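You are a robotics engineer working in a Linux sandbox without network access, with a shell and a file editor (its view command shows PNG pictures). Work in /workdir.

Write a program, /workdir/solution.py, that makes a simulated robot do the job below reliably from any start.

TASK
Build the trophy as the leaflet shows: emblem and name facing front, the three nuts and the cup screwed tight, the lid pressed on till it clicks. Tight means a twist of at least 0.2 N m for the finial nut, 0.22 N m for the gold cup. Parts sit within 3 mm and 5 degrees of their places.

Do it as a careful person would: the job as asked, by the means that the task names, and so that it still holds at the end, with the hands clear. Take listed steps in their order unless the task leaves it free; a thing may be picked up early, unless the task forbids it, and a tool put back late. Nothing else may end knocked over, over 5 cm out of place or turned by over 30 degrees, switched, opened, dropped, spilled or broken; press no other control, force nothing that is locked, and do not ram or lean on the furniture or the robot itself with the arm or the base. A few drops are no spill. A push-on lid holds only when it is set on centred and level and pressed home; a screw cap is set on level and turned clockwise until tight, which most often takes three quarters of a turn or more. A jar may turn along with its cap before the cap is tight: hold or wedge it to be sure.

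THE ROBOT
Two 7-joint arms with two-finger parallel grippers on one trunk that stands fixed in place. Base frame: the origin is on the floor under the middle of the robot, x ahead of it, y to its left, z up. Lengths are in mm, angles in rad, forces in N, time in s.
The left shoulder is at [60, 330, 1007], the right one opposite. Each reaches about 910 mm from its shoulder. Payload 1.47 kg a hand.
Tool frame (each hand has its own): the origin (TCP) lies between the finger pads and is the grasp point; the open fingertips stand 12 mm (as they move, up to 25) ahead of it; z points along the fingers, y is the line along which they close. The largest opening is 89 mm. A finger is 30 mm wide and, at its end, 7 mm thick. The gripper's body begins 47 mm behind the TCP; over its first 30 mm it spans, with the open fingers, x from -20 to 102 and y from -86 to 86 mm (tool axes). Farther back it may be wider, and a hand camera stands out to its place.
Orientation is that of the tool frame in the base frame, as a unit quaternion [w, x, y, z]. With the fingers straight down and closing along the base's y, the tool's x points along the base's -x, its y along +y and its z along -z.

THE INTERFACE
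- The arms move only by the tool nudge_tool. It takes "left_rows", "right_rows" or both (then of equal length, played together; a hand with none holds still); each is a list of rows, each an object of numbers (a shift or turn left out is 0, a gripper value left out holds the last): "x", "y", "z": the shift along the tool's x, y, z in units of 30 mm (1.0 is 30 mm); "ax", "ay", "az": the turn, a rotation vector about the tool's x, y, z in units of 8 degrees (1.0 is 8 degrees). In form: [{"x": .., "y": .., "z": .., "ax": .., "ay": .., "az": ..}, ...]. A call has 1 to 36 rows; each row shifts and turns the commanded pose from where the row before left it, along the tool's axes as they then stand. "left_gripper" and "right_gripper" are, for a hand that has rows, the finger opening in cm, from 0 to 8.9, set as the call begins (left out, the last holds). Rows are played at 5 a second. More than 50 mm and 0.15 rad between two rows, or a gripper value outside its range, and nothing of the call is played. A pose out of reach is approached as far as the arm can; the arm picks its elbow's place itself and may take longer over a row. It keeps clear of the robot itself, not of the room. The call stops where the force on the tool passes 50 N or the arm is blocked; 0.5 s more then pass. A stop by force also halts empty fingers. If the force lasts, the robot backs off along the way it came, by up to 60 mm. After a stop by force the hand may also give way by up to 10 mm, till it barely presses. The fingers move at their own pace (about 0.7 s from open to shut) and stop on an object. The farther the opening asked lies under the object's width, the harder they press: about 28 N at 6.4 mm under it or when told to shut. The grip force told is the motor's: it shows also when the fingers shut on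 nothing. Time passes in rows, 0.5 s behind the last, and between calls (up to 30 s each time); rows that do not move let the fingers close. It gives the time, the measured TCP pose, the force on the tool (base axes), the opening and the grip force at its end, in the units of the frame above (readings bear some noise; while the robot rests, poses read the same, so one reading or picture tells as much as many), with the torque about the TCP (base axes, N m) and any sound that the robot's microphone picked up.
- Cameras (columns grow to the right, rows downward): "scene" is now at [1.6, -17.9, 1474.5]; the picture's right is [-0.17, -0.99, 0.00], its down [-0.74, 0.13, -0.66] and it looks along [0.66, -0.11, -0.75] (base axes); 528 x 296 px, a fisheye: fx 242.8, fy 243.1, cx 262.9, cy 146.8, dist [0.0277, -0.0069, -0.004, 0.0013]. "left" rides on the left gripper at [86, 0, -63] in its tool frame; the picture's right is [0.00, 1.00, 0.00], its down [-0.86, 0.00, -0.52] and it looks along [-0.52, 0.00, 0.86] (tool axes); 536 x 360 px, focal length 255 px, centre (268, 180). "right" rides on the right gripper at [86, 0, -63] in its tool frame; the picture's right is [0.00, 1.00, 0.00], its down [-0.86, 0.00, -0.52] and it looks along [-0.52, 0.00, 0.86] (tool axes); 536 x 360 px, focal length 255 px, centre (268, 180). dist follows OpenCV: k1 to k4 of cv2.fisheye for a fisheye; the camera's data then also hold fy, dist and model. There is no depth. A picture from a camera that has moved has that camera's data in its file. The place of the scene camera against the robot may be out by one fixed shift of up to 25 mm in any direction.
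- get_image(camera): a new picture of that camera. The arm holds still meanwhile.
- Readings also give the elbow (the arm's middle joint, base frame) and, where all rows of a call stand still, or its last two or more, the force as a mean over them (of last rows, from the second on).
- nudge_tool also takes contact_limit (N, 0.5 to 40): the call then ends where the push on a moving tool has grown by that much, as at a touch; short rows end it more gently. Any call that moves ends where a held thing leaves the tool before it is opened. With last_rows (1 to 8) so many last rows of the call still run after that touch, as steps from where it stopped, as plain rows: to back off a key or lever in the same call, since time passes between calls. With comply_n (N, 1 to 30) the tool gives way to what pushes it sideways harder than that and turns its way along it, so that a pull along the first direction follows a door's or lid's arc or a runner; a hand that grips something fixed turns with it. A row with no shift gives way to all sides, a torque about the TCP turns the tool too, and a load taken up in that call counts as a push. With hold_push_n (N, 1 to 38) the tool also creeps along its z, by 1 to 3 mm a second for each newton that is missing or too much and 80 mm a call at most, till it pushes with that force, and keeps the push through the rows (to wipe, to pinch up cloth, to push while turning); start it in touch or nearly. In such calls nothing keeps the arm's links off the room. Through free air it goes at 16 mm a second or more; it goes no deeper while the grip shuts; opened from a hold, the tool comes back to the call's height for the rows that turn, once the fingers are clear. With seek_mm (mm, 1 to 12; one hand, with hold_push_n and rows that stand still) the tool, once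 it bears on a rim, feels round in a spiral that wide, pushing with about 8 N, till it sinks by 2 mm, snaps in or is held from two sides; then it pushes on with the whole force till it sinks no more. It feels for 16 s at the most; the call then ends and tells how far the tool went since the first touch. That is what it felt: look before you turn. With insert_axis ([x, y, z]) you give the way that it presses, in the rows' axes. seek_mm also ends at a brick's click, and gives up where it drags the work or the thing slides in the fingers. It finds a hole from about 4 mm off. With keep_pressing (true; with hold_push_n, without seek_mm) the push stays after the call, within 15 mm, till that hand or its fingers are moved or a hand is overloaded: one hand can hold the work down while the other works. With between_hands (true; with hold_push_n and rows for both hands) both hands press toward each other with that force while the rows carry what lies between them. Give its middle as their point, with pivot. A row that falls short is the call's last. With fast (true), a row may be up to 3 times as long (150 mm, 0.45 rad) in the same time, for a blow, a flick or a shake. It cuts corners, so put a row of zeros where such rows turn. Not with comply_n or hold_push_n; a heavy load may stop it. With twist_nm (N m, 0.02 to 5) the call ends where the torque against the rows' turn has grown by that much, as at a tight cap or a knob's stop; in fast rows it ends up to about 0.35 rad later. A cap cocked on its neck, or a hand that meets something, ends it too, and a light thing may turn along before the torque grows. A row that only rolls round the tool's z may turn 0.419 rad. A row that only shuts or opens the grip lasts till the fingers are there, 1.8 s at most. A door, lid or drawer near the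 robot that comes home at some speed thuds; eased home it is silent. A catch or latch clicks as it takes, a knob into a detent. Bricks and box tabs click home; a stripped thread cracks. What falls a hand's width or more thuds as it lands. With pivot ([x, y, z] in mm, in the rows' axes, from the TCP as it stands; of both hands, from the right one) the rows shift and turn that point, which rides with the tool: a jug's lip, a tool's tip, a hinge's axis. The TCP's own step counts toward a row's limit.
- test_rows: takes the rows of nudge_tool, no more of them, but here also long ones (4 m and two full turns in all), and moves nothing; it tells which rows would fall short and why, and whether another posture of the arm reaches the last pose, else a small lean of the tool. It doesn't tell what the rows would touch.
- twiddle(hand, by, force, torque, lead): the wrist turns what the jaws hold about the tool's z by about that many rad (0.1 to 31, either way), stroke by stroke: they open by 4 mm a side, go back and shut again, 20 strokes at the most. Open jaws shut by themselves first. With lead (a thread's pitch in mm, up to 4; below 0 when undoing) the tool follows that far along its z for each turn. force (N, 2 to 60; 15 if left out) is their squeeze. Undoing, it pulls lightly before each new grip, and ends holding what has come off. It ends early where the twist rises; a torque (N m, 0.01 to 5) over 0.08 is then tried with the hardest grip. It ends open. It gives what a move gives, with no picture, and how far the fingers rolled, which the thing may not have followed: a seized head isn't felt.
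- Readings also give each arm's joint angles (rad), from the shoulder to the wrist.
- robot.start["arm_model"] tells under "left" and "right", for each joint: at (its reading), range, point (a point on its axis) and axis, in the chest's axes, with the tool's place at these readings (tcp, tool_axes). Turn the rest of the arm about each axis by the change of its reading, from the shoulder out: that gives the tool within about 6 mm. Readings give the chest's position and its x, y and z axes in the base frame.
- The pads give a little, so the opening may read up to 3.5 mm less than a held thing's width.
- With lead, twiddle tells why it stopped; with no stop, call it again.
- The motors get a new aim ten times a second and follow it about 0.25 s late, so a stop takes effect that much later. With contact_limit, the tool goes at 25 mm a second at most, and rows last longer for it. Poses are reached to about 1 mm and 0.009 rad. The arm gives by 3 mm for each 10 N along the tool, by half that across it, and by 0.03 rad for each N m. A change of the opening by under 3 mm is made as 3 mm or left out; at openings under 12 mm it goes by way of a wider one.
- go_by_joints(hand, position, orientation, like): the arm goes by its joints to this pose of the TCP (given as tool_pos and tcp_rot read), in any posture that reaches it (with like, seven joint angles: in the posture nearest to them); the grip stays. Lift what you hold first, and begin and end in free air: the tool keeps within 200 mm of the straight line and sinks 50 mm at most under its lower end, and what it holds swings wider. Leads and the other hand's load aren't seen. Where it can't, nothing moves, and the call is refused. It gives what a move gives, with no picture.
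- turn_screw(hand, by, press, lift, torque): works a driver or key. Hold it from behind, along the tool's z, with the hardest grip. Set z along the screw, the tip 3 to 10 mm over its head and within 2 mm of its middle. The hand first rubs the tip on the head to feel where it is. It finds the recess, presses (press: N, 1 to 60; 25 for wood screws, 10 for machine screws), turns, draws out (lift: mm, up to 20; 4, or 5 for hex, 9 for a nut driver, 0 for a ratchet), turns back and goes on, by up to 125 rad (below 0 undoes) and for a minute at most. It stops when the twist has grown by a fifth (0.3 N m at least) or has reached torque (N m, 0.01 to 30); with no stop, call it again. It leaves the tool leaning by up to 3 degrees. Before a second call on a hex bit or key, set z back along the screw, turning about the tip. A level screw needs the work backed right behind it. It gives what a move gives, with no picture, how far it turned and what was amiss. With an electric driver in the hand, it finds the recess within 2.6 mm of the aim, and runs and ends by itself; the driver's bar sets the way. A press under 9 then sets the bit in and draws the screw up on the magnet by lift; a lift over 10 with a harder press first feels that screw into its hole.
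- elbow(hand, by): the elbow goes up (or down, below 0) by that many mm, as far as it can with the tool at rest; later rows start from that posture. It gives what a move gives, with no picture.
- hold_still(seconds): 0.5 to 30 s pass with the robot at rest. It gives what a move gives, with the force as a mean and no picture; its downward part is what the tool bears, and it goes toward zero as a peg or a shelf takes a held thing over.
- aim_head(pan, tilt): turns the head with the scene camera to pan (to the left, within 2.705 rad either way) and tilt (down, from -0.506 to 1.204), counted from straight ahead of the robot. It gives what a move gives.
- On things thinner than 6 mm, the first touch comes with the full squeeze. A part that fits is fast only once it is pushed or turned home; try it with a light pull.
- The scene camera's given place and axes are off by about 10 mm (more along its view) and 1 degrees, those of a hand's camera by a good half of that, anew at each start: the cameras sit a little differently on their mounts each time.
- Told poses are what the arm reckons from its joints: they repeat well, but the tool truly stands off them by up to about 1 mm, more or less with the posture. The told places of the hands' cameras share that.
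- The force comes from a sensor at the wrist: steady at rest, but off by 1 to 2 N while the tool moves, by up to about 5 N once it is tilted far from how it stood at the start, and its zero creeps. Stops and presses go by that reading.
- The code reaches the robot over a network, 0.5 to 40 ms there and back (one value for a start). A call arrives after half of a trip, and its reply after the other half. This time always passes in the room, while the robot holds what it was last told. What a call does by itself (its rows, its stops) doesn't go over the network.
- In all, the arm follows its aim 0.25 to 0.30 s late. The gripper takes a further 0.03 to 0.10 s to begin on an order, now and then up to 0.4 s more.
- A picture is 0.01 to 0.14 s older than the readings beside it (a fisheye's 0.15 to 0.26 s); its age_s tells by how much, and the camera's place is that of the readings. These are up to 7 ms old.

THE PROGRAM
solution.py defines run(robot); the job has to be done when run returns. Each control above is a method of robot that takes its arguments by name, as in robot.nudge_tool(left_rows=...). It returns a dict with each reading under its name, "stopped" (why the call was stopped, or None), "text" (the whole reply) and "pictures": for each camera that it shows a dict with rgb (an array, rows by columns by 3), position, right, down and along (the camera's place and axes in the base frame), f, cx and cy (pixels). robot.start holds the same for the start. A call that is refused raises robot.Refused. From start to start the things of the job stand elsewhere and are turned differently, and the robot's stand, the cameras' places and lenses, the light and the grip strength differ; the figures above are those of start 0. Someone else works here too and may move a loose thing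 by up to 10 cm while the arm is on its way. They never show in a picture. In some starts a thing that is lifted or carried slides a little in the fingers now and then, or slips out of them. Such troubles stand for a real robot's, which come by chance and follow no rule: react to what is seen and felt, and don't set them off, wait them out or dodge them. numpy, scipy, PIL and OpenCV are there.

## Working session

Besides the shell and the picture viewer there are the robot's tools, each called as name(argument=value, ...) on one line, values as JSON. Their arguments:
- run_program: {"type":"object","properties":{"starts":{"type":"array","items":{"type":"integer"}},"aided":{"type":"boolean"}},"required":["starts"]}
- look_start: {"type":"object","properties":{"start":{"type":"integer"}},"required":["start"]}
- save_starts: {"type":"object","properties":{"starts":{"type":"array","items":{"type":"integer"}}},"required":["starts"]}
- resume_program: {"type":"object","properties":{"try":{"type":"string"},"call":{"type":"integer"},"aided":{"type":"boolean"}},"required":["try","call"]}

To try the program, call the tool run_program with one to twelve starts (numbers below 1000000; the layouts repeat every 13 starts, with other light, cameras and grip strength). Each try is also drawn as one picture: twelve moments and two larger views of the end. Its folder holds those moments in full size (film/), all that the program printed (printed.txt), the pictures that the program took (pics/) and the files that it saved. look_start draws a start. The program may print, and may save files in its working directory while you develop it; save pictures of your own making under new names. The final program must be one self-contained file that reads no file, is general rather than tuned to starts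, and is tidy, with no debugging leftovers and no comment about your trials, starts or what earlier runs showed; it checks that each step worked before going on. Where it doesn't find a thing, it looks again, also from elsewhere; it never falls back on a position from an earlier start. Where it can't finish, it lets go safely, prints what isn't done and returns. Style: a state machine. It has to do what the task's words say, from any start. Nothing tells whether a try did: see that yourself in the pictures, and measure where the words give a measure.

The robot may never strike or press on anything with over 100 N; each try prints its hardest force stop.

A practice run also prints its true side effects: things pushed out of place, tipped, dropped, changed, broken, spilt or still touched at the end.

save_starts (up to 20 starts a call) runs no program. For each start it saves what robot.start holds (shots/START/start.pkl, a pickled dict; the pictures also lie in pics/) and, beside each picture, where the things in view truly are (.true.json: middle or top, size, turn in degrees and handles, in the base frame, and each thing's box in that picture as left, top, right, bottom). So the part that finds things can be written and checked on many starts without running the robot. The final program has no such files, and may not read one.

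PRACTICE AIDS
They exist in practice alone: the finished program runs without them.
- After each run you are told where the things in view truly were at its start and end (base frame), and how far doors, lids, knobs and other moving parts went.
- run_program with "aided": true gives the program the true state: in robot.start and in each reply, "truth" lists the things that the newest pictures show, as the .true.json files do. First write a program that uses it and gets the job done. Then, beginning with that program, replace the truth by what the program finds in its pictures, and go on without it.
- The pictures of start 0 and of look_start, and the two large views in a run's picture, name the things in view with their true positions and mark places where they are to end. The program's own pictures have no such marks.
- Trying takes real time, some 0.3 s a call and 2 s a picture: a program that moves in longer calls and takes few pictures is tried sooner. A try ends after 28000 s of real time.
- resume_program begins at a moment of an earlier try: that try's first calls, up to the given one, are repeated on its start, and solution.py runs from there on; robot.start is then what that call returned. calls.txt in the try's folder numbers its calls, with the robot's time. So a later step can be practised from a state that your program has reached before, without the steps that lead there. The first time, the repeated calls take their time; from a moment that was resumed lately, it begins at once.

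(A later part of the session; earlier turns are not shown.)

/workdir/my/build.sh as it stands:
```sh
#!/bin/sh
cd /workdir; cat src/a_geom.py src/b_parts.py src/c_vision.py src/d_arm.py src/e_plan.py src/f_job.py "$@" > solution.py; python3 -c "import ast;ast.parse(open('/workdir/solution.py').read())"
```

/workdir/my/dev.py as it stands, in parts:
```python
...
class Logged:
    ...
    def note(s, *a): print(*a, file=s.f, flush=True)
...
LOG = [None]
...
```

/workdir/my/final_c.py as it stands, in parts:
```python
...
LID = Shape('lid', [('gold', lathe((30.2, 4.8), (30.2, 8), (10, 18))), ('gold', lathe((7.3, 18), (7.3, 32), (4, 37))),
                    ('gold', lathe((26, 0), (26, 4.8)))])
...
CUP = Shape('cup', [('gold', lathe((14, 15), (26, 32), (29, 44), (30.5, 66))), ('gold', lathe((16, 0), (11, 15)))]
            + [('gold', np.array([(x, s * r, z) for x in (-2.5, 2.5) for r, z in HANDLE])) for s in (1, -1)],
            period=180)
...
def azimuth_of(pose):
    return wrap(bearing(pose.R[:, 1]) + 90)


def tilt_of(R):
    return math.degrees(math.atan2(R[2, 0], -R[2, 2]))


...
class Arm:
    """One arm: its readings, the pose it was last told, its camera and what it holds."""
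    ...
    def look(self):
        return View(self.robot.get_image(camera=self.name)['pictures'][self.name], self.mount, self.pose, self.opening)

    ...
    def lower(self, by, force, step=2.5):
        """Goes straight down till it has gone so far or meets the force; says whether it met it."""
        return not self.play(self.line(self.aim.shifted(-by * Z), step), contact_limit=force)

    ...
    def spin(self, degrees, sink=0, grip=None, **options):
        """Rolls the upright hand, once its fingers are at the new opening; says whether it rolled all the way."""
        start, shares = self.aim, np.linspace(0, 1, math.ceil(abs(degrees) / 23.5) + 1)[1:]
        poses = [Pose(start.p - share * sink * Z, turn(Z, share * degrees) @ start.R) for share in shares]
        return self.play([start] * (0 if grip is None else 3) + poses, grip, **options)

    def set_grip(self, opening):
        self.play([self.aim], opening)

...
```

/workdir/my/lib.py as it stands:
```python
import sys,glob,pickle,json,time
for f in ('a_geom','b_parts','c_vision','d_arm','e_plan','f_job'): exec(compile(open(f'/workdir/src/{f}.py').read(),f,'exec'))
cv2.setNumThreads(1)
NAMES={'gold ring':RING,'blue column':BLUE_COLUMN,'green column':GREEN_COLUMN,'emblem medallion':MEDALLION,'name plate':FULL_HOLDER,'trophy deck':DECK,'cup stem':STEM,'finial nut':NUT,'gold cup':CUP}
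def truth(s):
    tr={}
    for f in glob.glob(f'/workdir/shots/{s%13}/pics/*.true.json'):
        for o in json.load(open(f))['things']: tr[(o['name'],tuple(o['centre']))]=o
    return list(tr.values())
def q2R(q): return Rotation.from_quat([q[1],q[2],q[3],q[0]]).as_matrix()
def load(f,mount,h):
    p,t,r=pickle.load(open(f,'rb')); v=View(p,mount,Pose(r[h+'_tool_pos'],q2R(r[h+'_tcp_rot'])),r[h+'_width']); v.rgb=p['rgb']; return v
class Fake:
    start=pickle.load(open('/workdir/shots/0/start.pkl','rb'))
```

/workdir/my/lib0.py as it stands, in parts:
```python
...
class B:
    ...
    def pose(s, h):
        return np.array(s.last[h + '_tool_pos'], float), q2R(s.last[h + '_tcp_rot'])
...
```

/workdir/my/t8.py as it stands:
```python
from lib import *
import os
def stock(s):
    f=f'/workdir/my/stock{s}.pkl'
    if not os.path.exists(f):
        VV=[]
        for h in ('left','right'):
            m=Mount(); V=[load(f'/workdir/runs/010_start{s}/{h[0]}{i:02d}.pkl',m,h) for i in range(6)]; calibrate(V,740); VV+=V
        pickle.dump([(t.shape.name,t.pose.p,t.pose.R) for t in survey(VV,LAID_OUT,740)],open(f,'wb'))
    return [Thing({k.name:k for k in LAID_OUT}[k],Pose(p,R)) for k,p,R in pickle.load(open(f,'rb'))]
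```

run_program(starts=[135,136,140], aided=true)

```text
start 135: the program ran to its end; ended at 1214 s after 636 calls; force stops 0; side effects: none; picture: runs/047_start135/film.png
truly, at the start (base frame, mm): gold ring middle [603.0, 39.0, 746.0], turned -82.0 degrees; gold ring middle [629.0, 107.0, 746.0], turned -109.0 degrees; blue column middle [734.0, 136.0, 775.0], turned -103.0 degrees; gold ring middle [604.0, 183.0, 746.0], turned -89.0 degrees; gold ring middle [672.0, 173.0, 746.0], turned -83.0 degrees; blue column middle [745.0, 195.0, 775.0], turned -102.0 degrees; gold ring middle [616.0, 294.0, 746.0], turned -82.0 degrees; gold ring middle [614.0, 239.0, 746.0], turned -91.0 degrees; green column middle [739.0, 284.0, 775.0], turned -100.0 degrees; emblem medallion middle [698.0, 376.0, 768.0], turned -84.0 degrees; name plate middle [609.0, 385.0, 763.0], turned -110.0 degrees; trophy deck middle [782.0, -225.0, 774.0], turned -83.0 degrees; cup stem middle [628.0, -327.0, 753.0], turned -106.0 degrees; green collar middle [607.0, -445.0, 745.0], turned -96.0 degrees; finial nut middle [598.0, -131.0, 753.0], turned -113.0 degrees; finial nut middle [652.0, -179.0, 753.0], turned -93.0 degrees
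truly, at the end (base frame, mm): gold ring middle [605.0, -4.0, 857.0], turned -88.0 degrees; gold ring middle [692.0, -54.0, 775.0], turned -127.0 degrees; blue column middle [605.0, -104.0, 816.0], turned -89.0 degrees; gold ring middle [606.0, -4.0, 775.0], turned -43.0 degrees; gold ring middle [604.0, -104.0, 775.0], turned -82.0 degrees; blue column middle [606.0, -4.0, 816.0], turned -88.0 degrees; gold ring middle [605.0, -105.0, 857.0], turned -83.0 degrees; gold ring middle [692.0, -55.0, 857.0], turned -63.0 degrees; green column middle [692.0, -54.0, 816.0], turned -131.0 degrees; emblem medallion middle [633.0, -55.0, 797.0], turned -90.0 degrees; name plate middle [561.0, -54.0, 786.0], turned -90.0 degrees; trophy deck middle [634.0, -54.0, 897.0], turned -91.0 degrees; cup stem middle [635.0, -54.0, 900.0], turned -77.0 degrees; finial nut middle [692.0, -54.0, 886.0], turned -111.0 degrees; finial nut middle [605.0, -4.0, 886.0], turned -94.0 degrees; finial nut middle [605.0, -104.0, 886.0], turned -19.0 degrees
Setback: the nut left the fingers
Fitted: name plate
Fitted: medallion
Fitted: lower rear ring
Setback: the fingers missed the ring
Fitted: lower right ring
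Fitted: lower left ring
Fitted: rear green column
Fitted: right blue column
Fitted: left blue column
Fitted: upper rear ring
Fitted: upper right ring
Fitted: upper left ring
Fitted: deck
Fitted: rear nut
Fitted: right nut
Fitted: left nut
Fitted: stem
Fitted: collar
Fitted: cup
Fitted: lid
The trophy is built.

start 136: the program ran to its end; ended at 1268 s after 597 calls; force stops 0; side effects: none; picture: runs/047_start136/film.png
truly, at the start (base frame, mm): gold ring middle [603.0, 119.0, 746.0], turned -94.0 degrees; gold ring middle [581.0, 41.0, 746.0], turned -86.0 degrees; blue column middle [752.0, 128.0, 775.0], turned -76.0 degrees; gold ring middle [618.0, 195.0, 746.0], turned -92.0 degrees; gold ring middle [682.0, 200.0, 746.0], turned -111.0 degrees; blue column middle [742.0, 202.0, 775.0], turned -79.0 degrees; gold ring middle [594.0, 271.0, 746.0], turned -87.0 degrees; gold ring middle [725.0, 310.0, 746.0], turned -69.0 degrees; green column middle [753.0, 251.0, 775.0], turned -87.0 degrees; emblem medallion middle [736.0, 372.0, 768.0], turned -99.0 degrees; name plate middle [650.0, 392.0, 763.0], turned -70.0 degrees; trophy deck middle [871.0, -214.0, 774.0], turned -87.0 degrees; cup stem middle [728.0, -258.0, 753.0], turned -85.0 degrees; green collar middle [605.0, -339.0, 745.0], turned -85.0 degrees; finial nut middle [719.0, -174.0, 753.0], turned -55.0 degrees; finial nut middle [588.0, -155.0, 753.0], turned -65.0 degrees
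truly, at the end (base frame, mm): gold ring middle [692.0, -53.0, 775.0], turned -137.0 degrees; gold ring middle [606.0, -104.0, 775.0], turned -120.0 degrees; blue column middle [606.0, -105.0, 816.0], turned -84.0 degrees; gold ring middle [604.0, -5.0, 775.0], turned -99.0 degrees; gold ring middle [691.0, -53.0, 857.0], turned -151.0 degrees; blue column middle [604.0, -5.0, 816.0], turned -48.0 degrees; gold ring middle [605.0, -105.0, 857.0], turned -131.0 degrees; gold ring middle [603.0, -5.0, 857.0], turned 10.0 degrees; green column middle [691.0, -52.0, 816.0], turned -171.0 degrees; emblem medallion middle [634.0, -54.0, 797.0], turned -89.0 degrees; name plate middle [561.0, -55.0, 786.0], turned -88.0 degrees; trophy deck middle [633.0, -54.0, 897.0], turned -89.0 degrees; cup stem middle [633.0, -54.0, 900.0], turned -51.0 degrees; green collar middle [634.0, -54.0, 918.0], turned -47.0 degrees; finial nut middle [603.0, -5.0, 886.0], turned 145.0 degrees; finial nut middle [692.0, -53.0, 886.0], turned -57.0 degrees
Fitted: name plate
Fitted: medallion
Fitted: lower rear ring
Fitted: lower right ring
Fitted: lower left ring
Fitted: rear green column
Fitted: right blue column
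Fitted: left blue column
Fitted: upper rear ring
Fitted: upper right ring
Setback: the ring left the fingers
Fitted: upper left ring
Fitted: deck
Fitted: rear nut
Fitted: right nut
Fitted: left nut
Fitted: stem
Fitted: collar
Fitted: cup
Fitted: lid
The trophy is built.

start 140: the program ran to its end; ended at 1151 s after 560 calls; force stops 0; side effects: none; picture: runs/047_start140/film.png
truly, at the start (base frame, mm): gold ring middle [598.0, 15.0, 746.0], turned -85.0 degrees; gold ring middle [596.0, 84.0, 746.0], turned -112.0 degrees; blue column middle [735.0, 125.0, 775.0], turned -120.0 degrees; gold ring middle [660.0, 117.0, 746.0], turned -106.0 degrees; gold ring middle [612.0, 185.0, 746.0], turned -70.0 degrees; blue column middle [796.0, 161.0, 775.0], turned -78.0 degrees; gold ring middle [586.0, 243.0, 746.0], turned -90.0 degrees; gold ring middle [689.0, 285.0, 746.0], turned -126.0 degrees; green column middle [770.0, 281.0, 775.0], turned -66.0 degrees; emblem medallion middle [778.0, 350.0, 768.0], turned -84.0 degrees; name plate middle [608.0, 392.0, 763.0], turned -72.0 degrees; trophy deck middle [755.0, -236.0, 774.0], turned -91.0 degrees; cup stem middle [583.0, -330.0, 753.0], turned -101.0 degrees; green collar middle [642.0, -292.0, 745.0], turned -99.0 degrees; finial nut middle [585.0, -165.0, 753.0], turned -114.0 degrees; finial nut middle [579.0, -219.0, 753.0], turned -100.0 degrees
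truly, at the end (base frame, mm): gold ring middle [693.0, -53.0, 857.0], turned -152.0 degrees; gold ring middle [693.0, -53.0, 775.0], turned -125.0 degrees; blue column middle [607.0, -105.0, 816.0], turned -149.0 degrees; gold ring middle [607.0, -104.0, 775.0], turned -135.0 degrees; gold ring middle [606.0, -4.0, 775.0], turned -68.0 degrees; blue column middle [606.0, -4.0, 816.0], turned -64.0 degrees; gold ring middle [607.0, -105.0, 857.0], turned -117.0 degrees; gold ring middle [605.0, -4.0, 857.0], turned -156.0 degrees; emblem medallion middle [635.0, -54.0, 797.0], turned -89.0 degrees; name plate middle [563.0, -54.0, 786.0], turned -89.0 degrees; trophy deck middle [635.0, -55.0, 897.0], turned -89.0 degrees; cup stem middle [635.0, -55.0, 900.0], turned -71.0 degrees; green collar middle [635.0, -55.0, 918.0], turned -69.0 degrees; finial nut middle [606.0, -4.0, 886.0], turned -153.0 degrees; finial nut middle [693.0, -54.0, 886.0], turned -104.0 degrees; finial nut middle [607.0, -105.0, 886.0], turned -94.0 degrees
Fitted: name plate
Fitted: medallion
Fitted: lower rear ring
Fitted: lower right ring
Fitted: lower left ring
Fitted: rear green column
Fitted: right blue column
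Fitted: left blue column
Fitted: upper rear ring
Fitted: upper right ring
Fitted: upper left ring
Fitted: deck
Fitted: rear nut
Fitted: right nut
Fitted: left nut
Fitted: stem
Fitted: collar
Fitted: cup
Fitted: lid
The trophy is built.
```

```bash
cd /workdir; for s in 135 136 140; do echo "--- $s"; grep -B5 -A22 "== tighten \[17\]" runs/047_start$s/log.txt | grep -v -E "picture|locate|shows" | cut -c1-200 | awk '/== inspect/{exit} {print}'; done
```

```text
--- 135
599 nu r rows=4 conta=5 > [634.7, -53.6, 988.0] F [0.3, 1.0, 0.1] Mz 0.02 w 78.1 t 1152.9 
600 nu r rows=11 twist=0.13 gripp=4.08 > [633.9, -53.2, 988.4] F [-1.9, 0.2, 2.7] Mz 0.05 w 60.8 t 1155.8 
601 nu r rows=12 gripp=7.78 > [634.7, -54.2, 1009.6] F [0.9, 0.9, 0.3] Mz 0.02 w 78.1 t 1159.2 
602 nu r rows=4 conta=5 > [634.5, -54.2, 987.1] F [0.4, 0.7, 0.2] Mz 0.02 w 78.1 t 1160.7 
603 nu r rows=11 twist=0.13 gripp=4.08 > [634.1, -53.6, 987.2] F [1.5, 1.8, 0.2] Mz -0.15 w 60.8 t 1164.0 stopped in row 11 (right hand): the torque grew by the amount asked
== tighten [17]  
604 nu r rows=1 gripp=6.88 > [634.1, -53.6, 987.1] F [0.7, 0.8, 0.3] Mz 0.02 w 68.8 t 1165.0 
605 nu r rows=1 gripp=4.08 > [634.1, -53.6, 987.3] F [-0.3, -0.2, 1.1] Mz -0.04 w 60.8 t 1165.9 
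606 nu r rows=1 > [634.1, -53.6, 987.3] F [2.7, 1.9, 0.4] Mz 0.36 w 60.8 t 1166.7 
607 nu r rows=1 > [634.1, -53.6, 987.3] F [0.7, -0.3, 0.5] Mz 0.41 w 60.8 t 1167.4 
608 nu r rows=1 > [634.1, -53.5, 987.2] F [0.1, 0.0, 1.9] Mz 0.3 w 60.8 t 1168.2 
609 nu r rows=1 > [634.1, -53.5, 987.2] F [1.7, 1.1, 0.5] Mz 0.44 w 60.8 t 1168.9 
610 nu r rows=1 gripp=7.78 > [634.1, -53.7, 987.3] F [0.7, 0.9, 0.3] Mz 0.02 w 78.1 t 1169.9 
611 nu r rows=2 > [633.9, -53.8, 1009.0] F [0.7, 0.9, 0.2] Mz 0.01 w 78.1 t 1171.0 
--- 136
562 nu r rows=4 conta=5 > [634.5, -54.2, 989.4] F [0.0, 0.7, -0.1] Mz 0.01 w 77.9 t 1210.5 
563 nu r rows=11 twist=0.13 gripp=4.08 > [632.8, -54.1, 988.8] F [-5.7, -2.3, 0.4] Mz 0.05 w 60.7 t 1213.7 
564 nu r rows=12 gripp=7.78 > [634.9, -54.2, 1010.3] F [0.1, 0.3, -0.2] Mz 0.01 w 77.9 t 1217.3 
565 nu r rows=4 conta=5 > [634.6, -53.7, 989.0] F [0.3, 0.6, -0.2] Mz 0.01 w 77.9 t 1218.7 
566 nu r rows=11 twist=0.13 gripp=4.08 > [633.3, -54.1, 988.2] F [0.8, -0.1, -0.2] Mz -0.39 w 60.7 t 1222.1 stopped in row 11 (right hand): the torque grew by the amount asked
== tighten [17]  
567 nu r rows=1 gripp=6.88 > [633.3, -54.2, 988.2] F [0.1, 0.4, -0.2] Mz 0.01 w 69.3 t 1223.7 
568 nu r rows=1 gripp=4.08 > [633.3, -54.1, 988.3] F [0.3, 0.6, 0.0] Mz 0.01 w 60.7 t 1224.6 
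569 nu r rows=1 > [633.3, -54.1, 988.3] F [0.4, 0.4, -0.3] Mz 0.41 w 60.7 t 1225.4 
570 nu r rows=1 > [633.3, -54.1, 988.3] F [0.5, 0.2, -0.1] Mz 0.54 w 60.7 t 1226.1 
571 nu r rows=1 gripp=7.78 > [633.3, -54.1, 988.3] F [0.2, 0.5, -0.1] Mz 0.01 w 77.9 t 1227.1 
572 nu r rows=2 > [633.6, -54.3, 1010.5] F [0.2, 0.4, -0.3] Mz 0.0 w 77.9 t 1228.0 
--- 140
522 nu r rows=4 conta=5 > [636.8, -54.7, 989.4] F [0.4, -0.3, 0.2] Mz 0.01 w 77.9 t 1086.8 
523 nu r rows=11 twist=0.13 gripp=4.08 > [634.7, -54.8, 988.7] F [-7.9, -4.1, 1.1] Mz 0.04 w 60.9 t 1089.8 
524 nu r rows=12 gripp=7.78 > [637.1, -54.9, 1010.3] F [0.1, -0.8, 0.2] Mz 0.01 w 77.9 t 1093.9 
525 nu r rows=4 conta=5 > [636.6, -54.6, 988.1] F [0.3, -0.5, 0.2] Mz 0.0 w 77.9 t 1095.3 
526 nu r rows=11 twist=0.13 gripp=4.08 > [635.9, -55.1, 988.4] F [2.9, -0.5, 0.3] Mz -0.25 w 60.9 t 1098.8 stopped in row 11 (right hand): the torque grew by the amount asked
== tighten [17]  
527 nu r rows=1 gripp=6.88 > [634.8, -54.4, 988.4] F [0.5, -0.4, -0.1] Mz 0.0 w 68.7 t 1099.8 
528 nu r rows=1 gripp=4.08 > [634.7, -54.8, 988.6] F [0.5, -1.4, 0.0] Mz 0.18 w 60.9 t 1100.8 
529 nu r rows=1 > [634.7, -54.8, 988.5] F [1.6, -0.4, 0.1] Mz 0.33 w 60.9 t 1101.6 
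530 nu r rows=1 > [634.7, -54.7, 988.5] F [-0.2, -1.5, 0.8] Mz 0.28 w 60.9 t 1102.4 
531 nu r rows=1 > [634.7, -54.7, 988.5] F [-0.2, -1.1, 0.2] Mz 0.34 w 60.5 t 1103.2 
532 nu r rows=1 > [634.6, -54.6, 988.5] F [0.4, -0.5, 0.3] Mz 0.42 w 60.5 t 1104.0 
533 nu r rows=1 gripp=7.78 > [634.6, -54.7, 988.6] F [0.4, -0.5, 0.2] Mz 0.0 w 77.5 t 1105.0 
534 nu r rows=2 > [634.6, -54.6, 1011.4] F [0.5, -0.4, 0.2] Mz 0.0 w 77.5 t 1106.8 
```

```bash
cd /workdir; awk '$1>=640 && $1<=775{printf "%s:%s%s ", $1,$2,($4=="nudge_tool"?"":" "$4)}' runs/046_start140/calls.txt; echo; echo;  awk '$1>=490 && $1<=640{printf "%s:%s%s ", $1,$2,($4=="nudge_tool"?"":" "$4)}' runs/046_start136/calls.txt
```

```text
640:1269.3 get_image 641:1271.0 642:1271.1 get_image 643:1275.1 644:1275.2 get_image 645:1279.4 646:1279.4 get_image 647:1283.5 648:1283.5 get_image 649:1285.9 650:1285.9 get_image 651:1290.0 652:1290.1 get_image 653:1290.9 654:1294.9 655:1294.9 get_image 656:1297.9 657:1298.0 get_image 658:1302.0 659:1302.0 get_image 660:1305.9 661:1306.0 get_image 662:1310.2 663:1310.2 get_image 664:1312.1 665:1312.1 get_image 666:1314.6 667:1314.6 get_image 668:1316.5 669:1316.5 get_image 670:1318.5 671:1318.6 get_image 672:1320.6 673:1320.7 get_image 674:1324.9 675:1326.1 676:1326.1 get_image 677:1328.0 678:1328.0 get_image 679:1330.5 680:1330.5 get_image 681:1332.3 682:1332.4 get_image 683:1334.2 684:1334.3 get_image 685:1336.5 686:1336.5 get_image 687:1341.2 688:1344.9 689:1344.9 get_image 690:1348.8 691:1348.8 get_image 692:1352.7 693:1352.7 get_image 694:1355.0 695:1355.0 get_image 696:1358.8 697:1358.9 get_image 698:1362.8 699:1362.8 get_image 700:1365.8 701:1365.8 get_image 702:1369.7 703:1369.7 get_image 704:1373.8 705:1373.8 get_image 706:1377.9 707:1377.9 get_image 708:1382.6 709:1386.4 710:1386.5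 get_image 711:1391.6 712:1393.2 713:1394.8 714:1395.6 715:1396.4 716:1400.4 717:1402.3 718:1418.1 twiddle 719:1433.6 twiddle 720:1445.4 twiddle 721:1446.2 722:1447.2 723:1448.0 724:1449.8 725:1449.8 get_image 726:1453.2 727:1453.3 get_image 728:1454.1 729:1456.5 730:1458.1 731:1459.3 732:1463.5 733:1464.3 734:1465.1 735:1467.9 736:1468.7 737:1472.7 738:1474.5 739:1476.0 740:1477.2 741:1477.2 get_image 742:1480.3 743:1480.4 get_image 744:1481.4 745:1483.8 746:1485.4 747:1486.6 748:1490.4 749:1491.2 750:1494.0 751:1494.8 752:1496.5 753:1497.3 754:1498.6 755:1499.6 756:1500.6 757:1502.0 758:1502.0 get_image 759:1506.4 760:1506.4 get_image 761:1508.3 762:1510.7 763:1511.9 764:1513.2 765:1515.2 766:1515.2 get_image 767:1516.2 768:1518.7 769:1519.9 770:1521.3 771:1524.9 772:1524.9 get_image 773:1528.8 774:1528.8 get_image 775:1532.7 

490:1006.4 get_image 491:1008.2 492:1010.5 493:1012.0 494:1013.2 495:1014.8 496:1015.8 497:1016.5 498:1018.7 499:1018.7 get_image 500:1021.1 501:1021.1 get_image 502:1023.8 503:1023.8 get_image 504:1028.6 505:1028.6 get_image 506:1031.4 507:1031.4 get_image 508:1033.0 509:1033.0 get_image 510:1035.5 511:1037.2 512:1037.2 get_image 513:1039.7 514:1039.7 get_image 515:1042.3 516:1042.3 get_image 517:1047.2 518:1047.2 get_image 519:1049.9 520:1049.9 get_image 521:1051.8 522:1051.8 get_image 523:1054.5 524:1058.0 525:1058.0 get_image 526:1062.0 527:1062.0 get_image 528:1065.8 529:1065.8 get_image 530:1071.2 531:1071.2 get_image 532:1072.2 533:1074.4 534:1076.1 535:1077.4 536:1082.0 537:1082.0 get_image 538:1083.2 539:1085.0 540:1086.2 541:1088.9 542:1092.9 go_by_joints 543:1097.1 544:1097.1 get_image 545:1099.1 546:1102.1 547:1103.3 548:1104.6 549:1105.8 550:1108.6 551:1108.6 get_image 552:1112.5 553:1112.5 get_image 554:1117.2 555:1117.2 get_image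 556:1124.8 557:1124.8 get_image 558:1125.8 559:1127.9 560:1129.6 561:1130.9 562:1135.7 563:1135.7 get_image 564:1136.9 565:1138.8 566:1139.9 567:1142.7 568:1146.1 go_by_joints 569:1150.3 570:1150.3 get_image 571:1152.3 572:1155.0 573:1156.2 574:1157.6 575:1158.5 576:1161.3 577:1161.3 get_image 578:1165.2 579:1165.2 get_image 580:1169.0 581:1169.0 get_image 582:1176.5 583:1176.5 get_image 584:1177.5 585:1179.7 586:1180.8 587:1182.0 588:1186.4 589:1186.4 get_image 590:1187.6 591:1189.6 592:1190.8 593:1192.2 594:1194.9 595:1197.4 go_by_joints 596:1201.3 597:1201.3 get_image 598:1205.3 599:1205.3 get_image 600:1209.2 601:1209.2 get_image 602:1215.2 603:1215.2 get_image 604:1217.9 605:1217.9 get_image 606:1218.7 607:1221.1 608:1222.8 609:1223.9 610:1227.6 611:1227.6 get_image 612:1228.4 613:1231.1 614:1231.9 615:1234.4 616:1235.2 617:1236.0 618:1239.5 619:1241.0 620:1243.1 621:1246.3 622:1247.7 623:1250.9 624:1254.2 625:1255.6 626:1258.8 627:1261.9 628:1263.4 629:1266.3 630:1269.5 631:1270.9 632:1274.2 633:1277.3 634:1278.8 635:1281.9 636:1285.5 637:1287.0 638:1290.1 639:1293.4 640:1294.8 
```

```bash
cd /workdir; awk '$1>=590 && $1<=640{printf "%s:%s%s ", $1,$2,($4=="nudge_tool"?"":" "$4)}' runs/046_start140/calls.txt; cd my; cat > byc.py <<'E'
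import sys,glob,cv2,numpy as np
def pics(run):
    calls=[int(l.split()[0]) for l in open(f'/workdir/runs/{run}/calls.txt') if 'get_image' in l]
    fs=sorted([f for f in glob.glob(f'/workdir/runs/{run}/pics/*.png') if not f.split('/')[-1].startswith('000')],key=lambda f:int(f.split('/')[-1].split('_')[0]))
    assert len(fs)==len(calls),(len(fs),len(calls)); return dict(zip(calls,fs))
if __name__=='__main__':
    P=pics(sys.argv[1]); ims=[]
    for n in map(int,sys.argv[2:]):
        im=cv2.resize(cv2.imread(P[n]),(402,270),interpolation=cv2.INTER_AREA); cv2.putText(im,str(n),(3,16),0,0.6,(0,0,255),2); ims.append(im)
    while len(ims)%3: ims.append(ims[0]*0)
    cv2.imwrite('/workdir/my/v.png',np.vstack([np.hstack(ims[i:i+3]) for i in range(0,len(ims),3)]))
E
python3 byc.py 046_start136 527 531 537 544 553 557 563 583 589
```

```text
590:1141.2 591:1143.0 592:1144.2 593:1150.7 594:1151.5 595:1152.9 596:1153.7 597:1156.7 598:1157.5 599:1158.3 600:1162.1 601:1166.9 602:1170.7 603:1174.9 604:1178.7 605:1183.2 606:1187.0 607:1190.8 608:1194.6 609:1199.1 610:1202.9 611:1206.7 612:1210.7 613:1214.6 614:1229.3 twiddle 615:1230.1 616:1231.1 617:1232.1 618:1235.7 619:1235.8 get_image 620:1239.0 621:1239.1 get_image 622:1242.5 623:1242.6 get_image 624:1247.5 625:1247.5 get_image 626:1250.3 627:1250.3 get_image 628:1252.0 629:1252.0 get_image 630:1254.5 631:1256.3 632:1256.3 get_image 633:1258.8 634:1258.8 get_image 635:1261.5 636:1261.5 get_image 637:1266.4 638:1266.5 get_image 639:1269.3 640:1269.3 get_image 
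```

View /workdir/my/v.png

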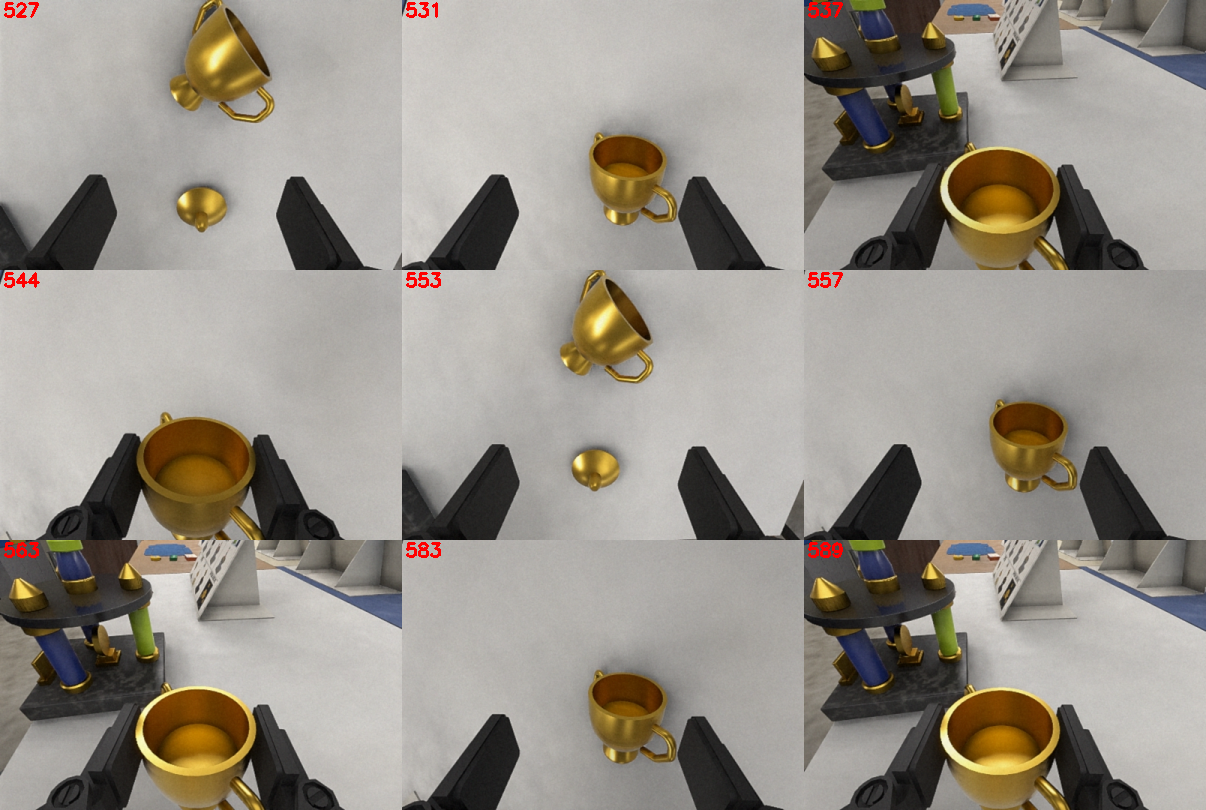

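```bash
cd /workdir; cat > my/x135.py <<'E'

def run(robot):
    r = LOG[0] = Logged(robot); arm = Arm(r, 'right'); r.note(robot.start['text'][:900])
    def tr(*names):
        arm.look(); r.note('   ', [(o['name'], o['centre'], o['yaw'], o['tilt']) for o in r.truth if o['name'] in names])
    if robot.start['t'] < 1050:
        tr('trophy deck', 'gold cup')
        arm.set_grip(68.8); arm.set_grip(40.8)
        for i in range(25):
            arm.spin(-1.2); r.note('      az %.1f aim %.1f' % (azimuth_of(arm.pose), azimuth_of(arm.aim)), arm.moment)
            if i % 5 == 4: tr('trophy deck', 'gold cup')
    else:
        tr('gold cup'); r.note(arm.joints, tilt_of(arm.pose.R))
        for _ in range(3):
            arm.lower(35, 4, 3); r.note(arm.joints); tr('gold cup')
            if arm.force[2] > 4: break
E
my/build.sh my/dev.py my/x135.py
```

```text
(no output)
```

resume_program(try="046_start135", call=501, aided=true)

```text
start 135: the program ran to its end; ended at 1040 s after 33 calls; force stops 0; side effects: cup bowl is still touched; picture: runs/048_start135/film.png
truly, at the start (base frame, mm): gold ring middle [603.0, 39.0, 746.0], turned -82.0 degrees; gold ring middle [629.0, 107.0, 746.0], turned -109.0 degrees; blue column middle [734.0, 136.0, 775.0], turned -103.0 degrees; gold ring middle [604.0, 183.0, 746.0], turned -89.0 degrees; gold ring middle [672.0, 173.0, 746.0], turned -83.0 degrees; blue column middle [745.0, 195.0, 775.0], turned -102.0 degrees; gold ring middle [616.0, 294.0, 746.0], turned -82.0 degrees; gold ring middle [614.0, 239.0, 746.0], turned -91.0 degrees; green column middle [739.0, 284.0, 775.0], turned -100.0 degrees; emblem medallion middle [698.0, 376.0, 768.0], turned -84.0 degrees; name plate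 middle [609.0, 385.0, 763.0], turned -110.0 degrees; trophy deck middle [782.0, -225.0, 774.0], turned -83.0 degrees; cup stem middle [628.0, -327.0, 753.0], turned -106.0 degrees; green collar middle [607.0, -445.0, 745.0], turned -96.0 degrees; finial nut middle [598.0, -131.0, 753.0], turned -113.0 degrees; finial nut middle [652.0, -179.0, 753.0], turned -93.0 degrees
truly, at the end (base frame, mm): gold ring middle [606.0, -4.0, 857.0], turned -88.0 degrees; gold ring middle [692.0, -54.0, 775.0], turned -128.0 degrees; blue column middle [605.0, -104.0, 816.0], turned -89.0 degrees; gold ring middle [606.0, -3.0, 775.0], turned -43.0 degrees; gold ring middle [605.0, -103.0, 775.0], turned -121.0 degrees; blue column middle [606.0, -4.0, 816.0], turned -88.0 degrees; gold ring middle [604.0, -104.0, 857.0], turned -83.0 degrees; gold ring middle [692.0, -55.0, 857.0], turned -65.0 degrees; green column middle [692.0, -55.0, 816.0], turned -131.0 degrees; emblem medallion middle [635.0, -54.0, 797.0], turned -91.0 degrees; name plate middle [562.0, -53.0, 786.0], turned -91.0 degrees; trophy deck middle [635.0, -54.0, 897.0], turned -91.0 degrees; cup stem middle [635.0, -55.0, 900.0], turned -77.0 degrees; green collar middle [635.0, -54.0, 918.0], turned -52.0 degrees; finial nut middle [606.0, -3.0, 886.0], turned -109.0 degrees; finial nut middle [692.0, -55.0, 886.0], turned -97.0 degrees
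```

resume_program(try="046_start136", call=538, aided=true)

```text
start 136: the program ran to its end; ended at 1088 s after 7 calls; force stops 0; side effects: cup bowl is still touched; cup lid is still touched; picture: runs/049_start136/film.png
truly, at the start (base frame, mm): gold ring middle [603.0, 119.0, 746.0], turned -94.0 degrees; gold ring middle [581.0, 41.0, 746.0], turned -86.0 degrees; blue column middle [752.0, 128.0, 775.0], turned -76.0 degrees; gold ring middle [618.0, 195.0, 746.0], turned -92.0 degrees; gold ring middle [682.0, 200.0, 746.0], turned -111.0 degrees; blue column middle [742.0, 202.0, 775.0], turned -79.0 degrees; gold ring middle [594.0, 271.0, 746.0], turned -87.0 degrees; gold ring middle [725.0, 310.0, 746.0], turned -69.0 degrees; green column middle [753.0, 251.0, 775.0], turned -87.0 degrees; emblem medallion middle [736.0, 372.0, 768.0], turned -99.0 degrees; name plate middle [650.0, 392.0, 763.0], turned -70.0 degrees; trophy deck middle [871.0, -214.0, 774.0], turned -87.0 degrees; cup stem middle [728.0, -258.0, 753.0], turned -85.0 degrees; green collar middle [605.0, -339.0, 745.0], turned -85.0 degrees; finial nut middle [719.0, -174.0, 753.0], turned -55.0 degrees; finial nut middle [588.0, -155.0, 753.0], turned -65.0 degrees
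truly, at the end (base frame, mm): gold ring middle [692.0, -53.0, 775.0], turned -96.0 degrees; gold ring middle [605.0, -102.0, 775.0], turned -105.0 degrees; blue column middle [605.0, -102.0, 816.0], turned -91.0 degrees; gold ring middle [606.0, -2.0, 775.0], turned -100.0 degrees; gold ring middle [692.0, -52.0, 857.0], turned -127.0 degrees; blue column middle [606.0, -2.0, 816.0], turned -49.0 degrees; gold ring middle [605.0, -103.0, 857.0], turned -131.0 degrees; gold ring middle [605.0, -2.0, 857.0], turned -69.0 degrees; green column middle [692.0, -52.0, 816.0], turned -176.0 degrees; emblem medallion middle [634.0, -52.0, 797.0], turned -90.0 degrees; name plate middle [561.0, -52.0, 786.0], turned -90.0 degrees; trophy deck middle [635.0, -52.0, 897.0], turned -90.0 degrees; cup stem middle [635.0, -52.0, 900.0], turned -55.0 degrees; green collar middle [635.0, -51.0, 918.0], turned -55.0 degrees; finial nut middle [605.0, -1.0, 886.0], turned 148.0 degrees; finial nut middle [692.0, -52.0, 886.0], turned -72.0 degrees
```

```bash
cd /workdir; cat runs/048_start135/log.txt runs/049_start136/log.txt | grep -v -E "^left_|picture|^chest|^head" | cut -c1-190
```

```text
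t: 1019.1
right_tool_pos: [634.4, -53.1, 986.6]
right_tcp_rot: [-0.002, 0.698, 0.716, 0.0]
right_force: [1.7, 1.9, 0.1]
right_moment: [-0.1, 0.14, 0.01]
right_width: 60.8
right_gripper_force: 28.1
right_joint angles: [0.208, 0.641, 0.391, 1.129, -0.227, 1.414, -1.033]
right_elbow: [265.1, -266.0, 1212.9]
right joints allow a turn about the tool's z of: [4.363, -2.094]
stopped in row 8 (right hand): the torque grew by the amount asked; the commanded pose is now the measur
    [('trophy deck', [635.0, -54.0, 897.0], -91.0, 0)]
2 nu r rows=1 gripp=6.88 > [634.5, -53.2, 986.7] F [0.8, 0.6, 0.2] Mz 0.02 w 68.8 t 1020.1 
3 nu r rows=1 gripp=4.08 > [634.4, -53.1, 986.8] F [-1.4, 0.4, 0.3] Mz 0.02 w 60.8 t 1021.1 
4 nu r rows=1 > [634.5, -53.1, 986.8] F [-0.6, -0.3, 2.3] Mz 0.06 w 60.8 t 1021.8 
      az 90.4 aim 90.3 [-0.1   0.44  0.06]
5 nu r rows=1 > [634.4, -53.1, 986.7] F [1.7, 0.7, 0.8] Mz 0.06 w 60.8 t 1022.6 
      az 89.2 aim 89.1 [-0.08  0.71  0.06]
6 nu r rows=1 > [634.4, -53.1, 986.7] F [1.8, 1.6, 0.1] Mz 0.0 w 60.8 t 1023.3 
      az 88.1 aim 87.9 [-0.06 -0.25  0.  ]
7 nu r rows=1 > [634.5, -53.1, 986.6] F [-0.2, 0.8, 0.2] Mz 0.02 w 60.8 t 1024.1 
      az 86.6 aim 86.7 [-0.11 -0.6   0.02]
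8 nu r rows=1 > [634.5, -53.1, 986.6] F [-1.1, -0.4, 1.7] Mz 0.06 w 60.8 t 1024.8 
      az 85.5 aim 85.5 [-0.13 -0.01  0.06]
    [('trophy deck', [635.0, -54.0, 897.0], -91.0, 0)]
10 nu r rows=1 > [634.5, -53.1, 986.5] F [2.2, 1.1, 0.1] Mz 0.0 w 60.8 t 1025.7 
      az 84.4 aim 84.3 [ 0.01 -0.03  0.  ]
11 nu r rows=1 > [634.5, -53.1, 986.5] F [2.6, 1.2, 0.2] Mz -0.01 w 60.8 t 1026.4 
      az 83.2 aim 83.1 [-0.02  0.25 -0.01]
12 nu r rows=1 > [634.5, -53.1, 986.5] F [2.4, 1.4, 0.0] Mz -0.03 w 60.8 t 1027.2 
      az 82.0 aim 81.9 [-0.02  0.05 -0.03]
13 nu r rows=1 > [634.5, -53.1, 986.5] F [1.3, 1.6, -0.1] Mz -0.03 w 60.8 t 1027.9 
      az 80.6 aim 80.7 [-0.14 -0.37 -0.03]
14 nu r rows=1 > [634.5, -53.1, 986.4] F [1.1, 1.4, 0.1] Mz -0.03 w 60.8 t 1028.7 
      az 79.6 aim 79.5 [-0.07 -0.36 -0.03]
    [('trophy deck', [635.0, -54.0, 897.0], -91.0, 0)]
16 nu r rows=1 > [634.5, -53.1, 986.4] F [-0.3, -0.4, 1.7] Mz 0.06 w 60.8 t 1029.5 
      az 78.2 aim 78.3 [-0.08  0.37  0.06]
17 nu r rows=1 > [634.5, -53.2, 986.4] F [0.2, -0.3, 1.7] Mz 0.06 w 60.8 t 1030.2 
      az 77.2 aim 77.1 [-0.05  0.5   0.06]
18 nu r rows=1 > [634.5, -53.2, 986.4] F [-0.3, -0.5, 1.7] Mz 0.06 w 60.8 t 1031.0 
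      az 75.8 aim 75.9 [-0.04  0.34  0.06]
19 nu r rows=1 > [634.5, -53.2, 986.4] F [-0.7, -0.5, 1.7] Mz 0.06 w 60.8 t 1031.7 
      az 74.7 aim 74.7 [-0.07  0.3   0.06]
20 nu r rows=1 > [634.5, -53.2, 986.3] F [-0.9, 0.2, 0.9] Mz 0.06 w 60.8 t 1032.5 
      az 73.7 aim 73.5 [-0.2  -0.21  0.06]
    [('trophy deck', [635.0, -54.0, 897.0], -91.0, 0)]
22 nu r rows=1 > [634.5, -53.2, 986.3] F [-0.8, 0.2, 0.9] Mz 0.06 w 60.8 t 1033.3 
      az 72.2 aim 72.3 [-0.21 -0.18  0.06]
23 nu r rows=1 > [634.5, -53.2, 986.3] F [1.6, 1.7, -0.1] Mz -0.03 w 60.8 t 1034.0 
      az 71.2 aim 71.1 [-0.11 -0.23 -0.03]
24 nu r rows=1 > [634.5, -53.2, 986.3] F [1.5, 0.6, 0.6] Mz 0.06 w 60.8 t 1034.8 
      az 69.8 aim 69.9 [0.05 0.65 0.06]
25 nu r rows=1 > [634.5, -53.2, 986.3] F [0.0, 1.2, 0.0] Mz -0.01 w 60.8 t 1035.5 
      az 68.7 aim 68.7 [-0.23 -0.47 -0.01]
26 nu r rows=1 > [634.5, -53.2, 986.3] F [0.8, 0.0, 1.0] Mz 0.06 w 60.8 t 1036.3 
      az 67.7 aim 67.5 [0.1  0.6  0.06]
    [('trophy deck', [635.0, -54.0, 897.0], -91.0, 0)]
28 nu r rows=1 > [634.6, -53.2, 986.3] F [-0.7, 0.2, 0.9] Mz 0.03 w 60.8 t 1037.1 
      az 66.5 aim 66.3 [-0.25 -0.21  0.03]
29 nu r rows=1 > [634.6, -53.2, 986.3] F [0.3, -0.3, 1.4] Mz 0.05 w 60.8 t 1037.8 
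      az 65.1 aim 65.1 [0.01 0.45 0.05]
30 nu r rows=1 > [634.5, -53.2, 986.3] F [2.1, 0.2, 0.4] Mz 0.03 w 60.8 t 1038.6 
      az 64.0 aim 63.9 [0.12 0.62 0.03]
31 nu r rows=1 > [634.6, -53.2, 986.3] F [0.8, -0.3, 1.0] Mz 0.06 w 60.8 t 1039.3 
      az 62.8 aim 62.7 [0.12 0.56 0.06]
32 nu r rows=1 > [634.6, -53.2, 986.3] F [-0.1, -0.3, 1.4] Mz 0.06 w 60.8 t 1040.1 
      az 61.4 aim 61.5 [0.09 0.42 0.06]
    [('trophy deck', [635.0, -54.0, 897.0], -91.0, 0)]
t: 1083.2
right_tool_pos: [738.9, -264.9, 825.5]
right_tcp_rot: [-0.414, 0.587, 0.492, 0.492]
right_force: [0.2, 1.8, -1.0]
right_moment: [-0.04, 0.03, -0.01]
right_width: 61.1
right_gripper_force: 20.4
right_joint angles: [-0.883, 1.677, 1.354, 1.194, -0.087, 1.047, -1.747]
right_elbow: [284.1, -522.0, 964.9]
right joints allow a turn about the tool's z of: [5.236, -1.571]
    []
[-0.883, 1.677, 1.354, 1.194, -0.087, 1.047, -1.747] 80.0285629879821
2 nu r rows=12 conta=4 > [739.6, -264.5, 812.3] F [0.2, 1.9, 0.3] Mz -0.04 w 61.1 t 1085.2 TOUCH7
[-0.869, 1.693, 1.344, 1.169, -0.087, 1.052, -1.763]
    []
4 nu r rows=12 conta=4 > [740.0, -264.6, 811.8] F [-0.4, 1.6, 1.0] Mz -0.08 w 61.1 t 1086.4 TOUCH3
[-0.867, 1.691, 1.34, 1.168, -0.087, 1.051, -1.761]
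    []
6 nu r rows=12 conta=4 > [739.6, -264.8, 811.7] F [0.2, 2.1, 0.4] Mz -0.03 w 61.1 t 1087.5 TOUCH3
[-0.869, 1.689, 1.34, 1.173, -0.087, 1.049, -1.766]
    []
```

View /workdir/runs/049_start136/film.png

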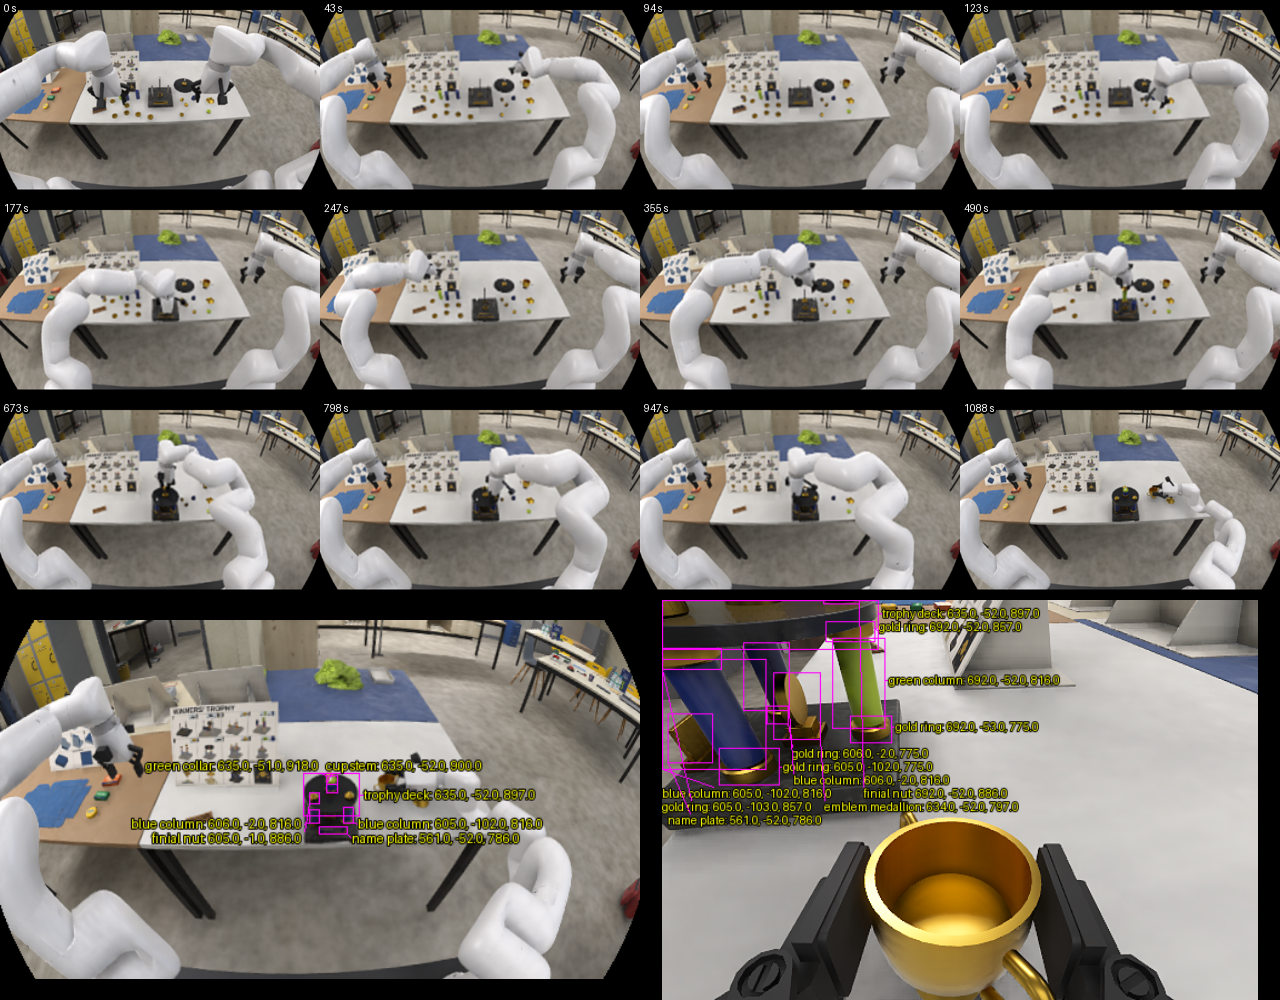

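```bash
cd /workdir/my; python3 - <<'E'
from lib import *
from t8 import stock
print([(t.shape.name,t.pose.p.round()) for t in stock(6) if t.shape in (LID,CUP)])
m=Fake.start['arm_model']['right']; print(m.keys() if isinstance(m,dict) else type(m)); print(m)
E
cd ..; for f in runs/*/log.txt; do awk '/== tighten \[17\]/{on=1;n=0;s="";next} on&&/^==/{print s;on=0} on&&/rows=1 >/{for(i=1;i<=NF;i++) if($i=="Mz") s=s" "$(i+1)}' $f; done | sort | uniq | cut -c1-100
```

```text
[('lid', array([ 701., -376.,  740.])), ('cup', array([ 843., -376.,  740.]))]
dict_keys(['at', 'range', 'point', 'axis', 'slides', 'tcp', 'tool_axes'])
{'at': [-0.92817, -0.25953, 0.1419, 2.18184, 0.0384, 1.21667, 2.33822], 'range': [[-3.05433, 3.05433], [-2.02458, 2.05949], [-3.05433, 3.05433], [-0.05236, 3.15905], [-3.05433, 3.05433], [-1.65806, 3.10669], [-3.05433, 3.05433]], 'point': [[60.0, -330.0, 0.0], [60.0, -330.0, 0.0], [14.9, -269.8, 283.2], [51.0, -305.6, 296.5], [294.6, -554.3, 250.5], [294.6, -554.3, 250.5], [347.3, -609.1, 153.6]], 'axis': [[0.0, 0.0, 1.0], [0.8005, 0.5993, 0.0], [-0.1538, 0.2055, 0.9665], [0.7106, 0.7027, -0.0363], [0.6506, -0.6758, -0.3464], [0.7204, 0.6936, -0.0002], [0.0002, -0.0005, -1.0]], 'slides': [False, False, False, False, False, False, False], 'tcp': [347.3, -609.1, 3.8], 'tool_axes': [[-1.0, 0.0009, -0.0002], [0.0009, 1.0, -0.0005], [0.0002, -0.0005, -1.0]]}
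 -0.01 0.04 0.08 -0.01 0.06 0.08 -0.01 0.33 0.63
 -0.03 0.03 -0.05 0.03 -0.06 -0.01 0.04 -0.06 -0.03 0.03 0.02 -0.04 0.03 -0.04 -0.06 0.03 -0.01 0.03
 -0.03 0.32
 0.02 0.02 0.0 -0.03 0.02 0.01 0.01 0.04 0.03 0.03 0.04 0.03 0.04 0.0 0.05 0.03 0.04 0.01 -0.03 0.04
 0.02 0.09 0.08 0.25 0.14 0.34
 0.03 -0.01 -0.03 0.02 0.05 0.07 0.07 0.07 0.02 0.02 0.02 0.04 0.07 0.07 0.02 0.07 0.07 0.07 0.02 0.
 0.03 0.03 0.03 0.03 0.04 0.03 0.02 0.59
 0.04 -0.01 0.04 0.03 0.01 -0.02 0.47
 0.04 -0.02 -0.01 0.05 0.07 0.17 0.14 0.41
 0.04 0.04 0.05 0.04 0.04 0.04 0.05 -0.02 0.05 0.04 0.05 -0.01 0.04 0.04 0.02 0.04 0.04 0.04 0.04 0.
 0.05 -0.02 0.05 0.06 0.05 0.02 0.3
 0.06 0.05 0.05 0.06 0.05 0.04 0.28 0.06 0.06 0.05 0.05 0.11 0.77
 0.12 0.14 0.15 0.17 0.19 0.17 0.25 0.27 0.28 0.3 0.36 0.42 0.36 0.5
 0.16 0.12 0.21 0.29
 0.18 0.12 0.29
 0.18 0.36
 0.24 0.22 0.22 0.36
 0.24 0.25 0.21 0.32
 0.33 0.28 0.34 0.42
 0.34
 0.36 0.41 0.3 0.44
 0.41 0.54
 0.6
 0.65
 0.81
```

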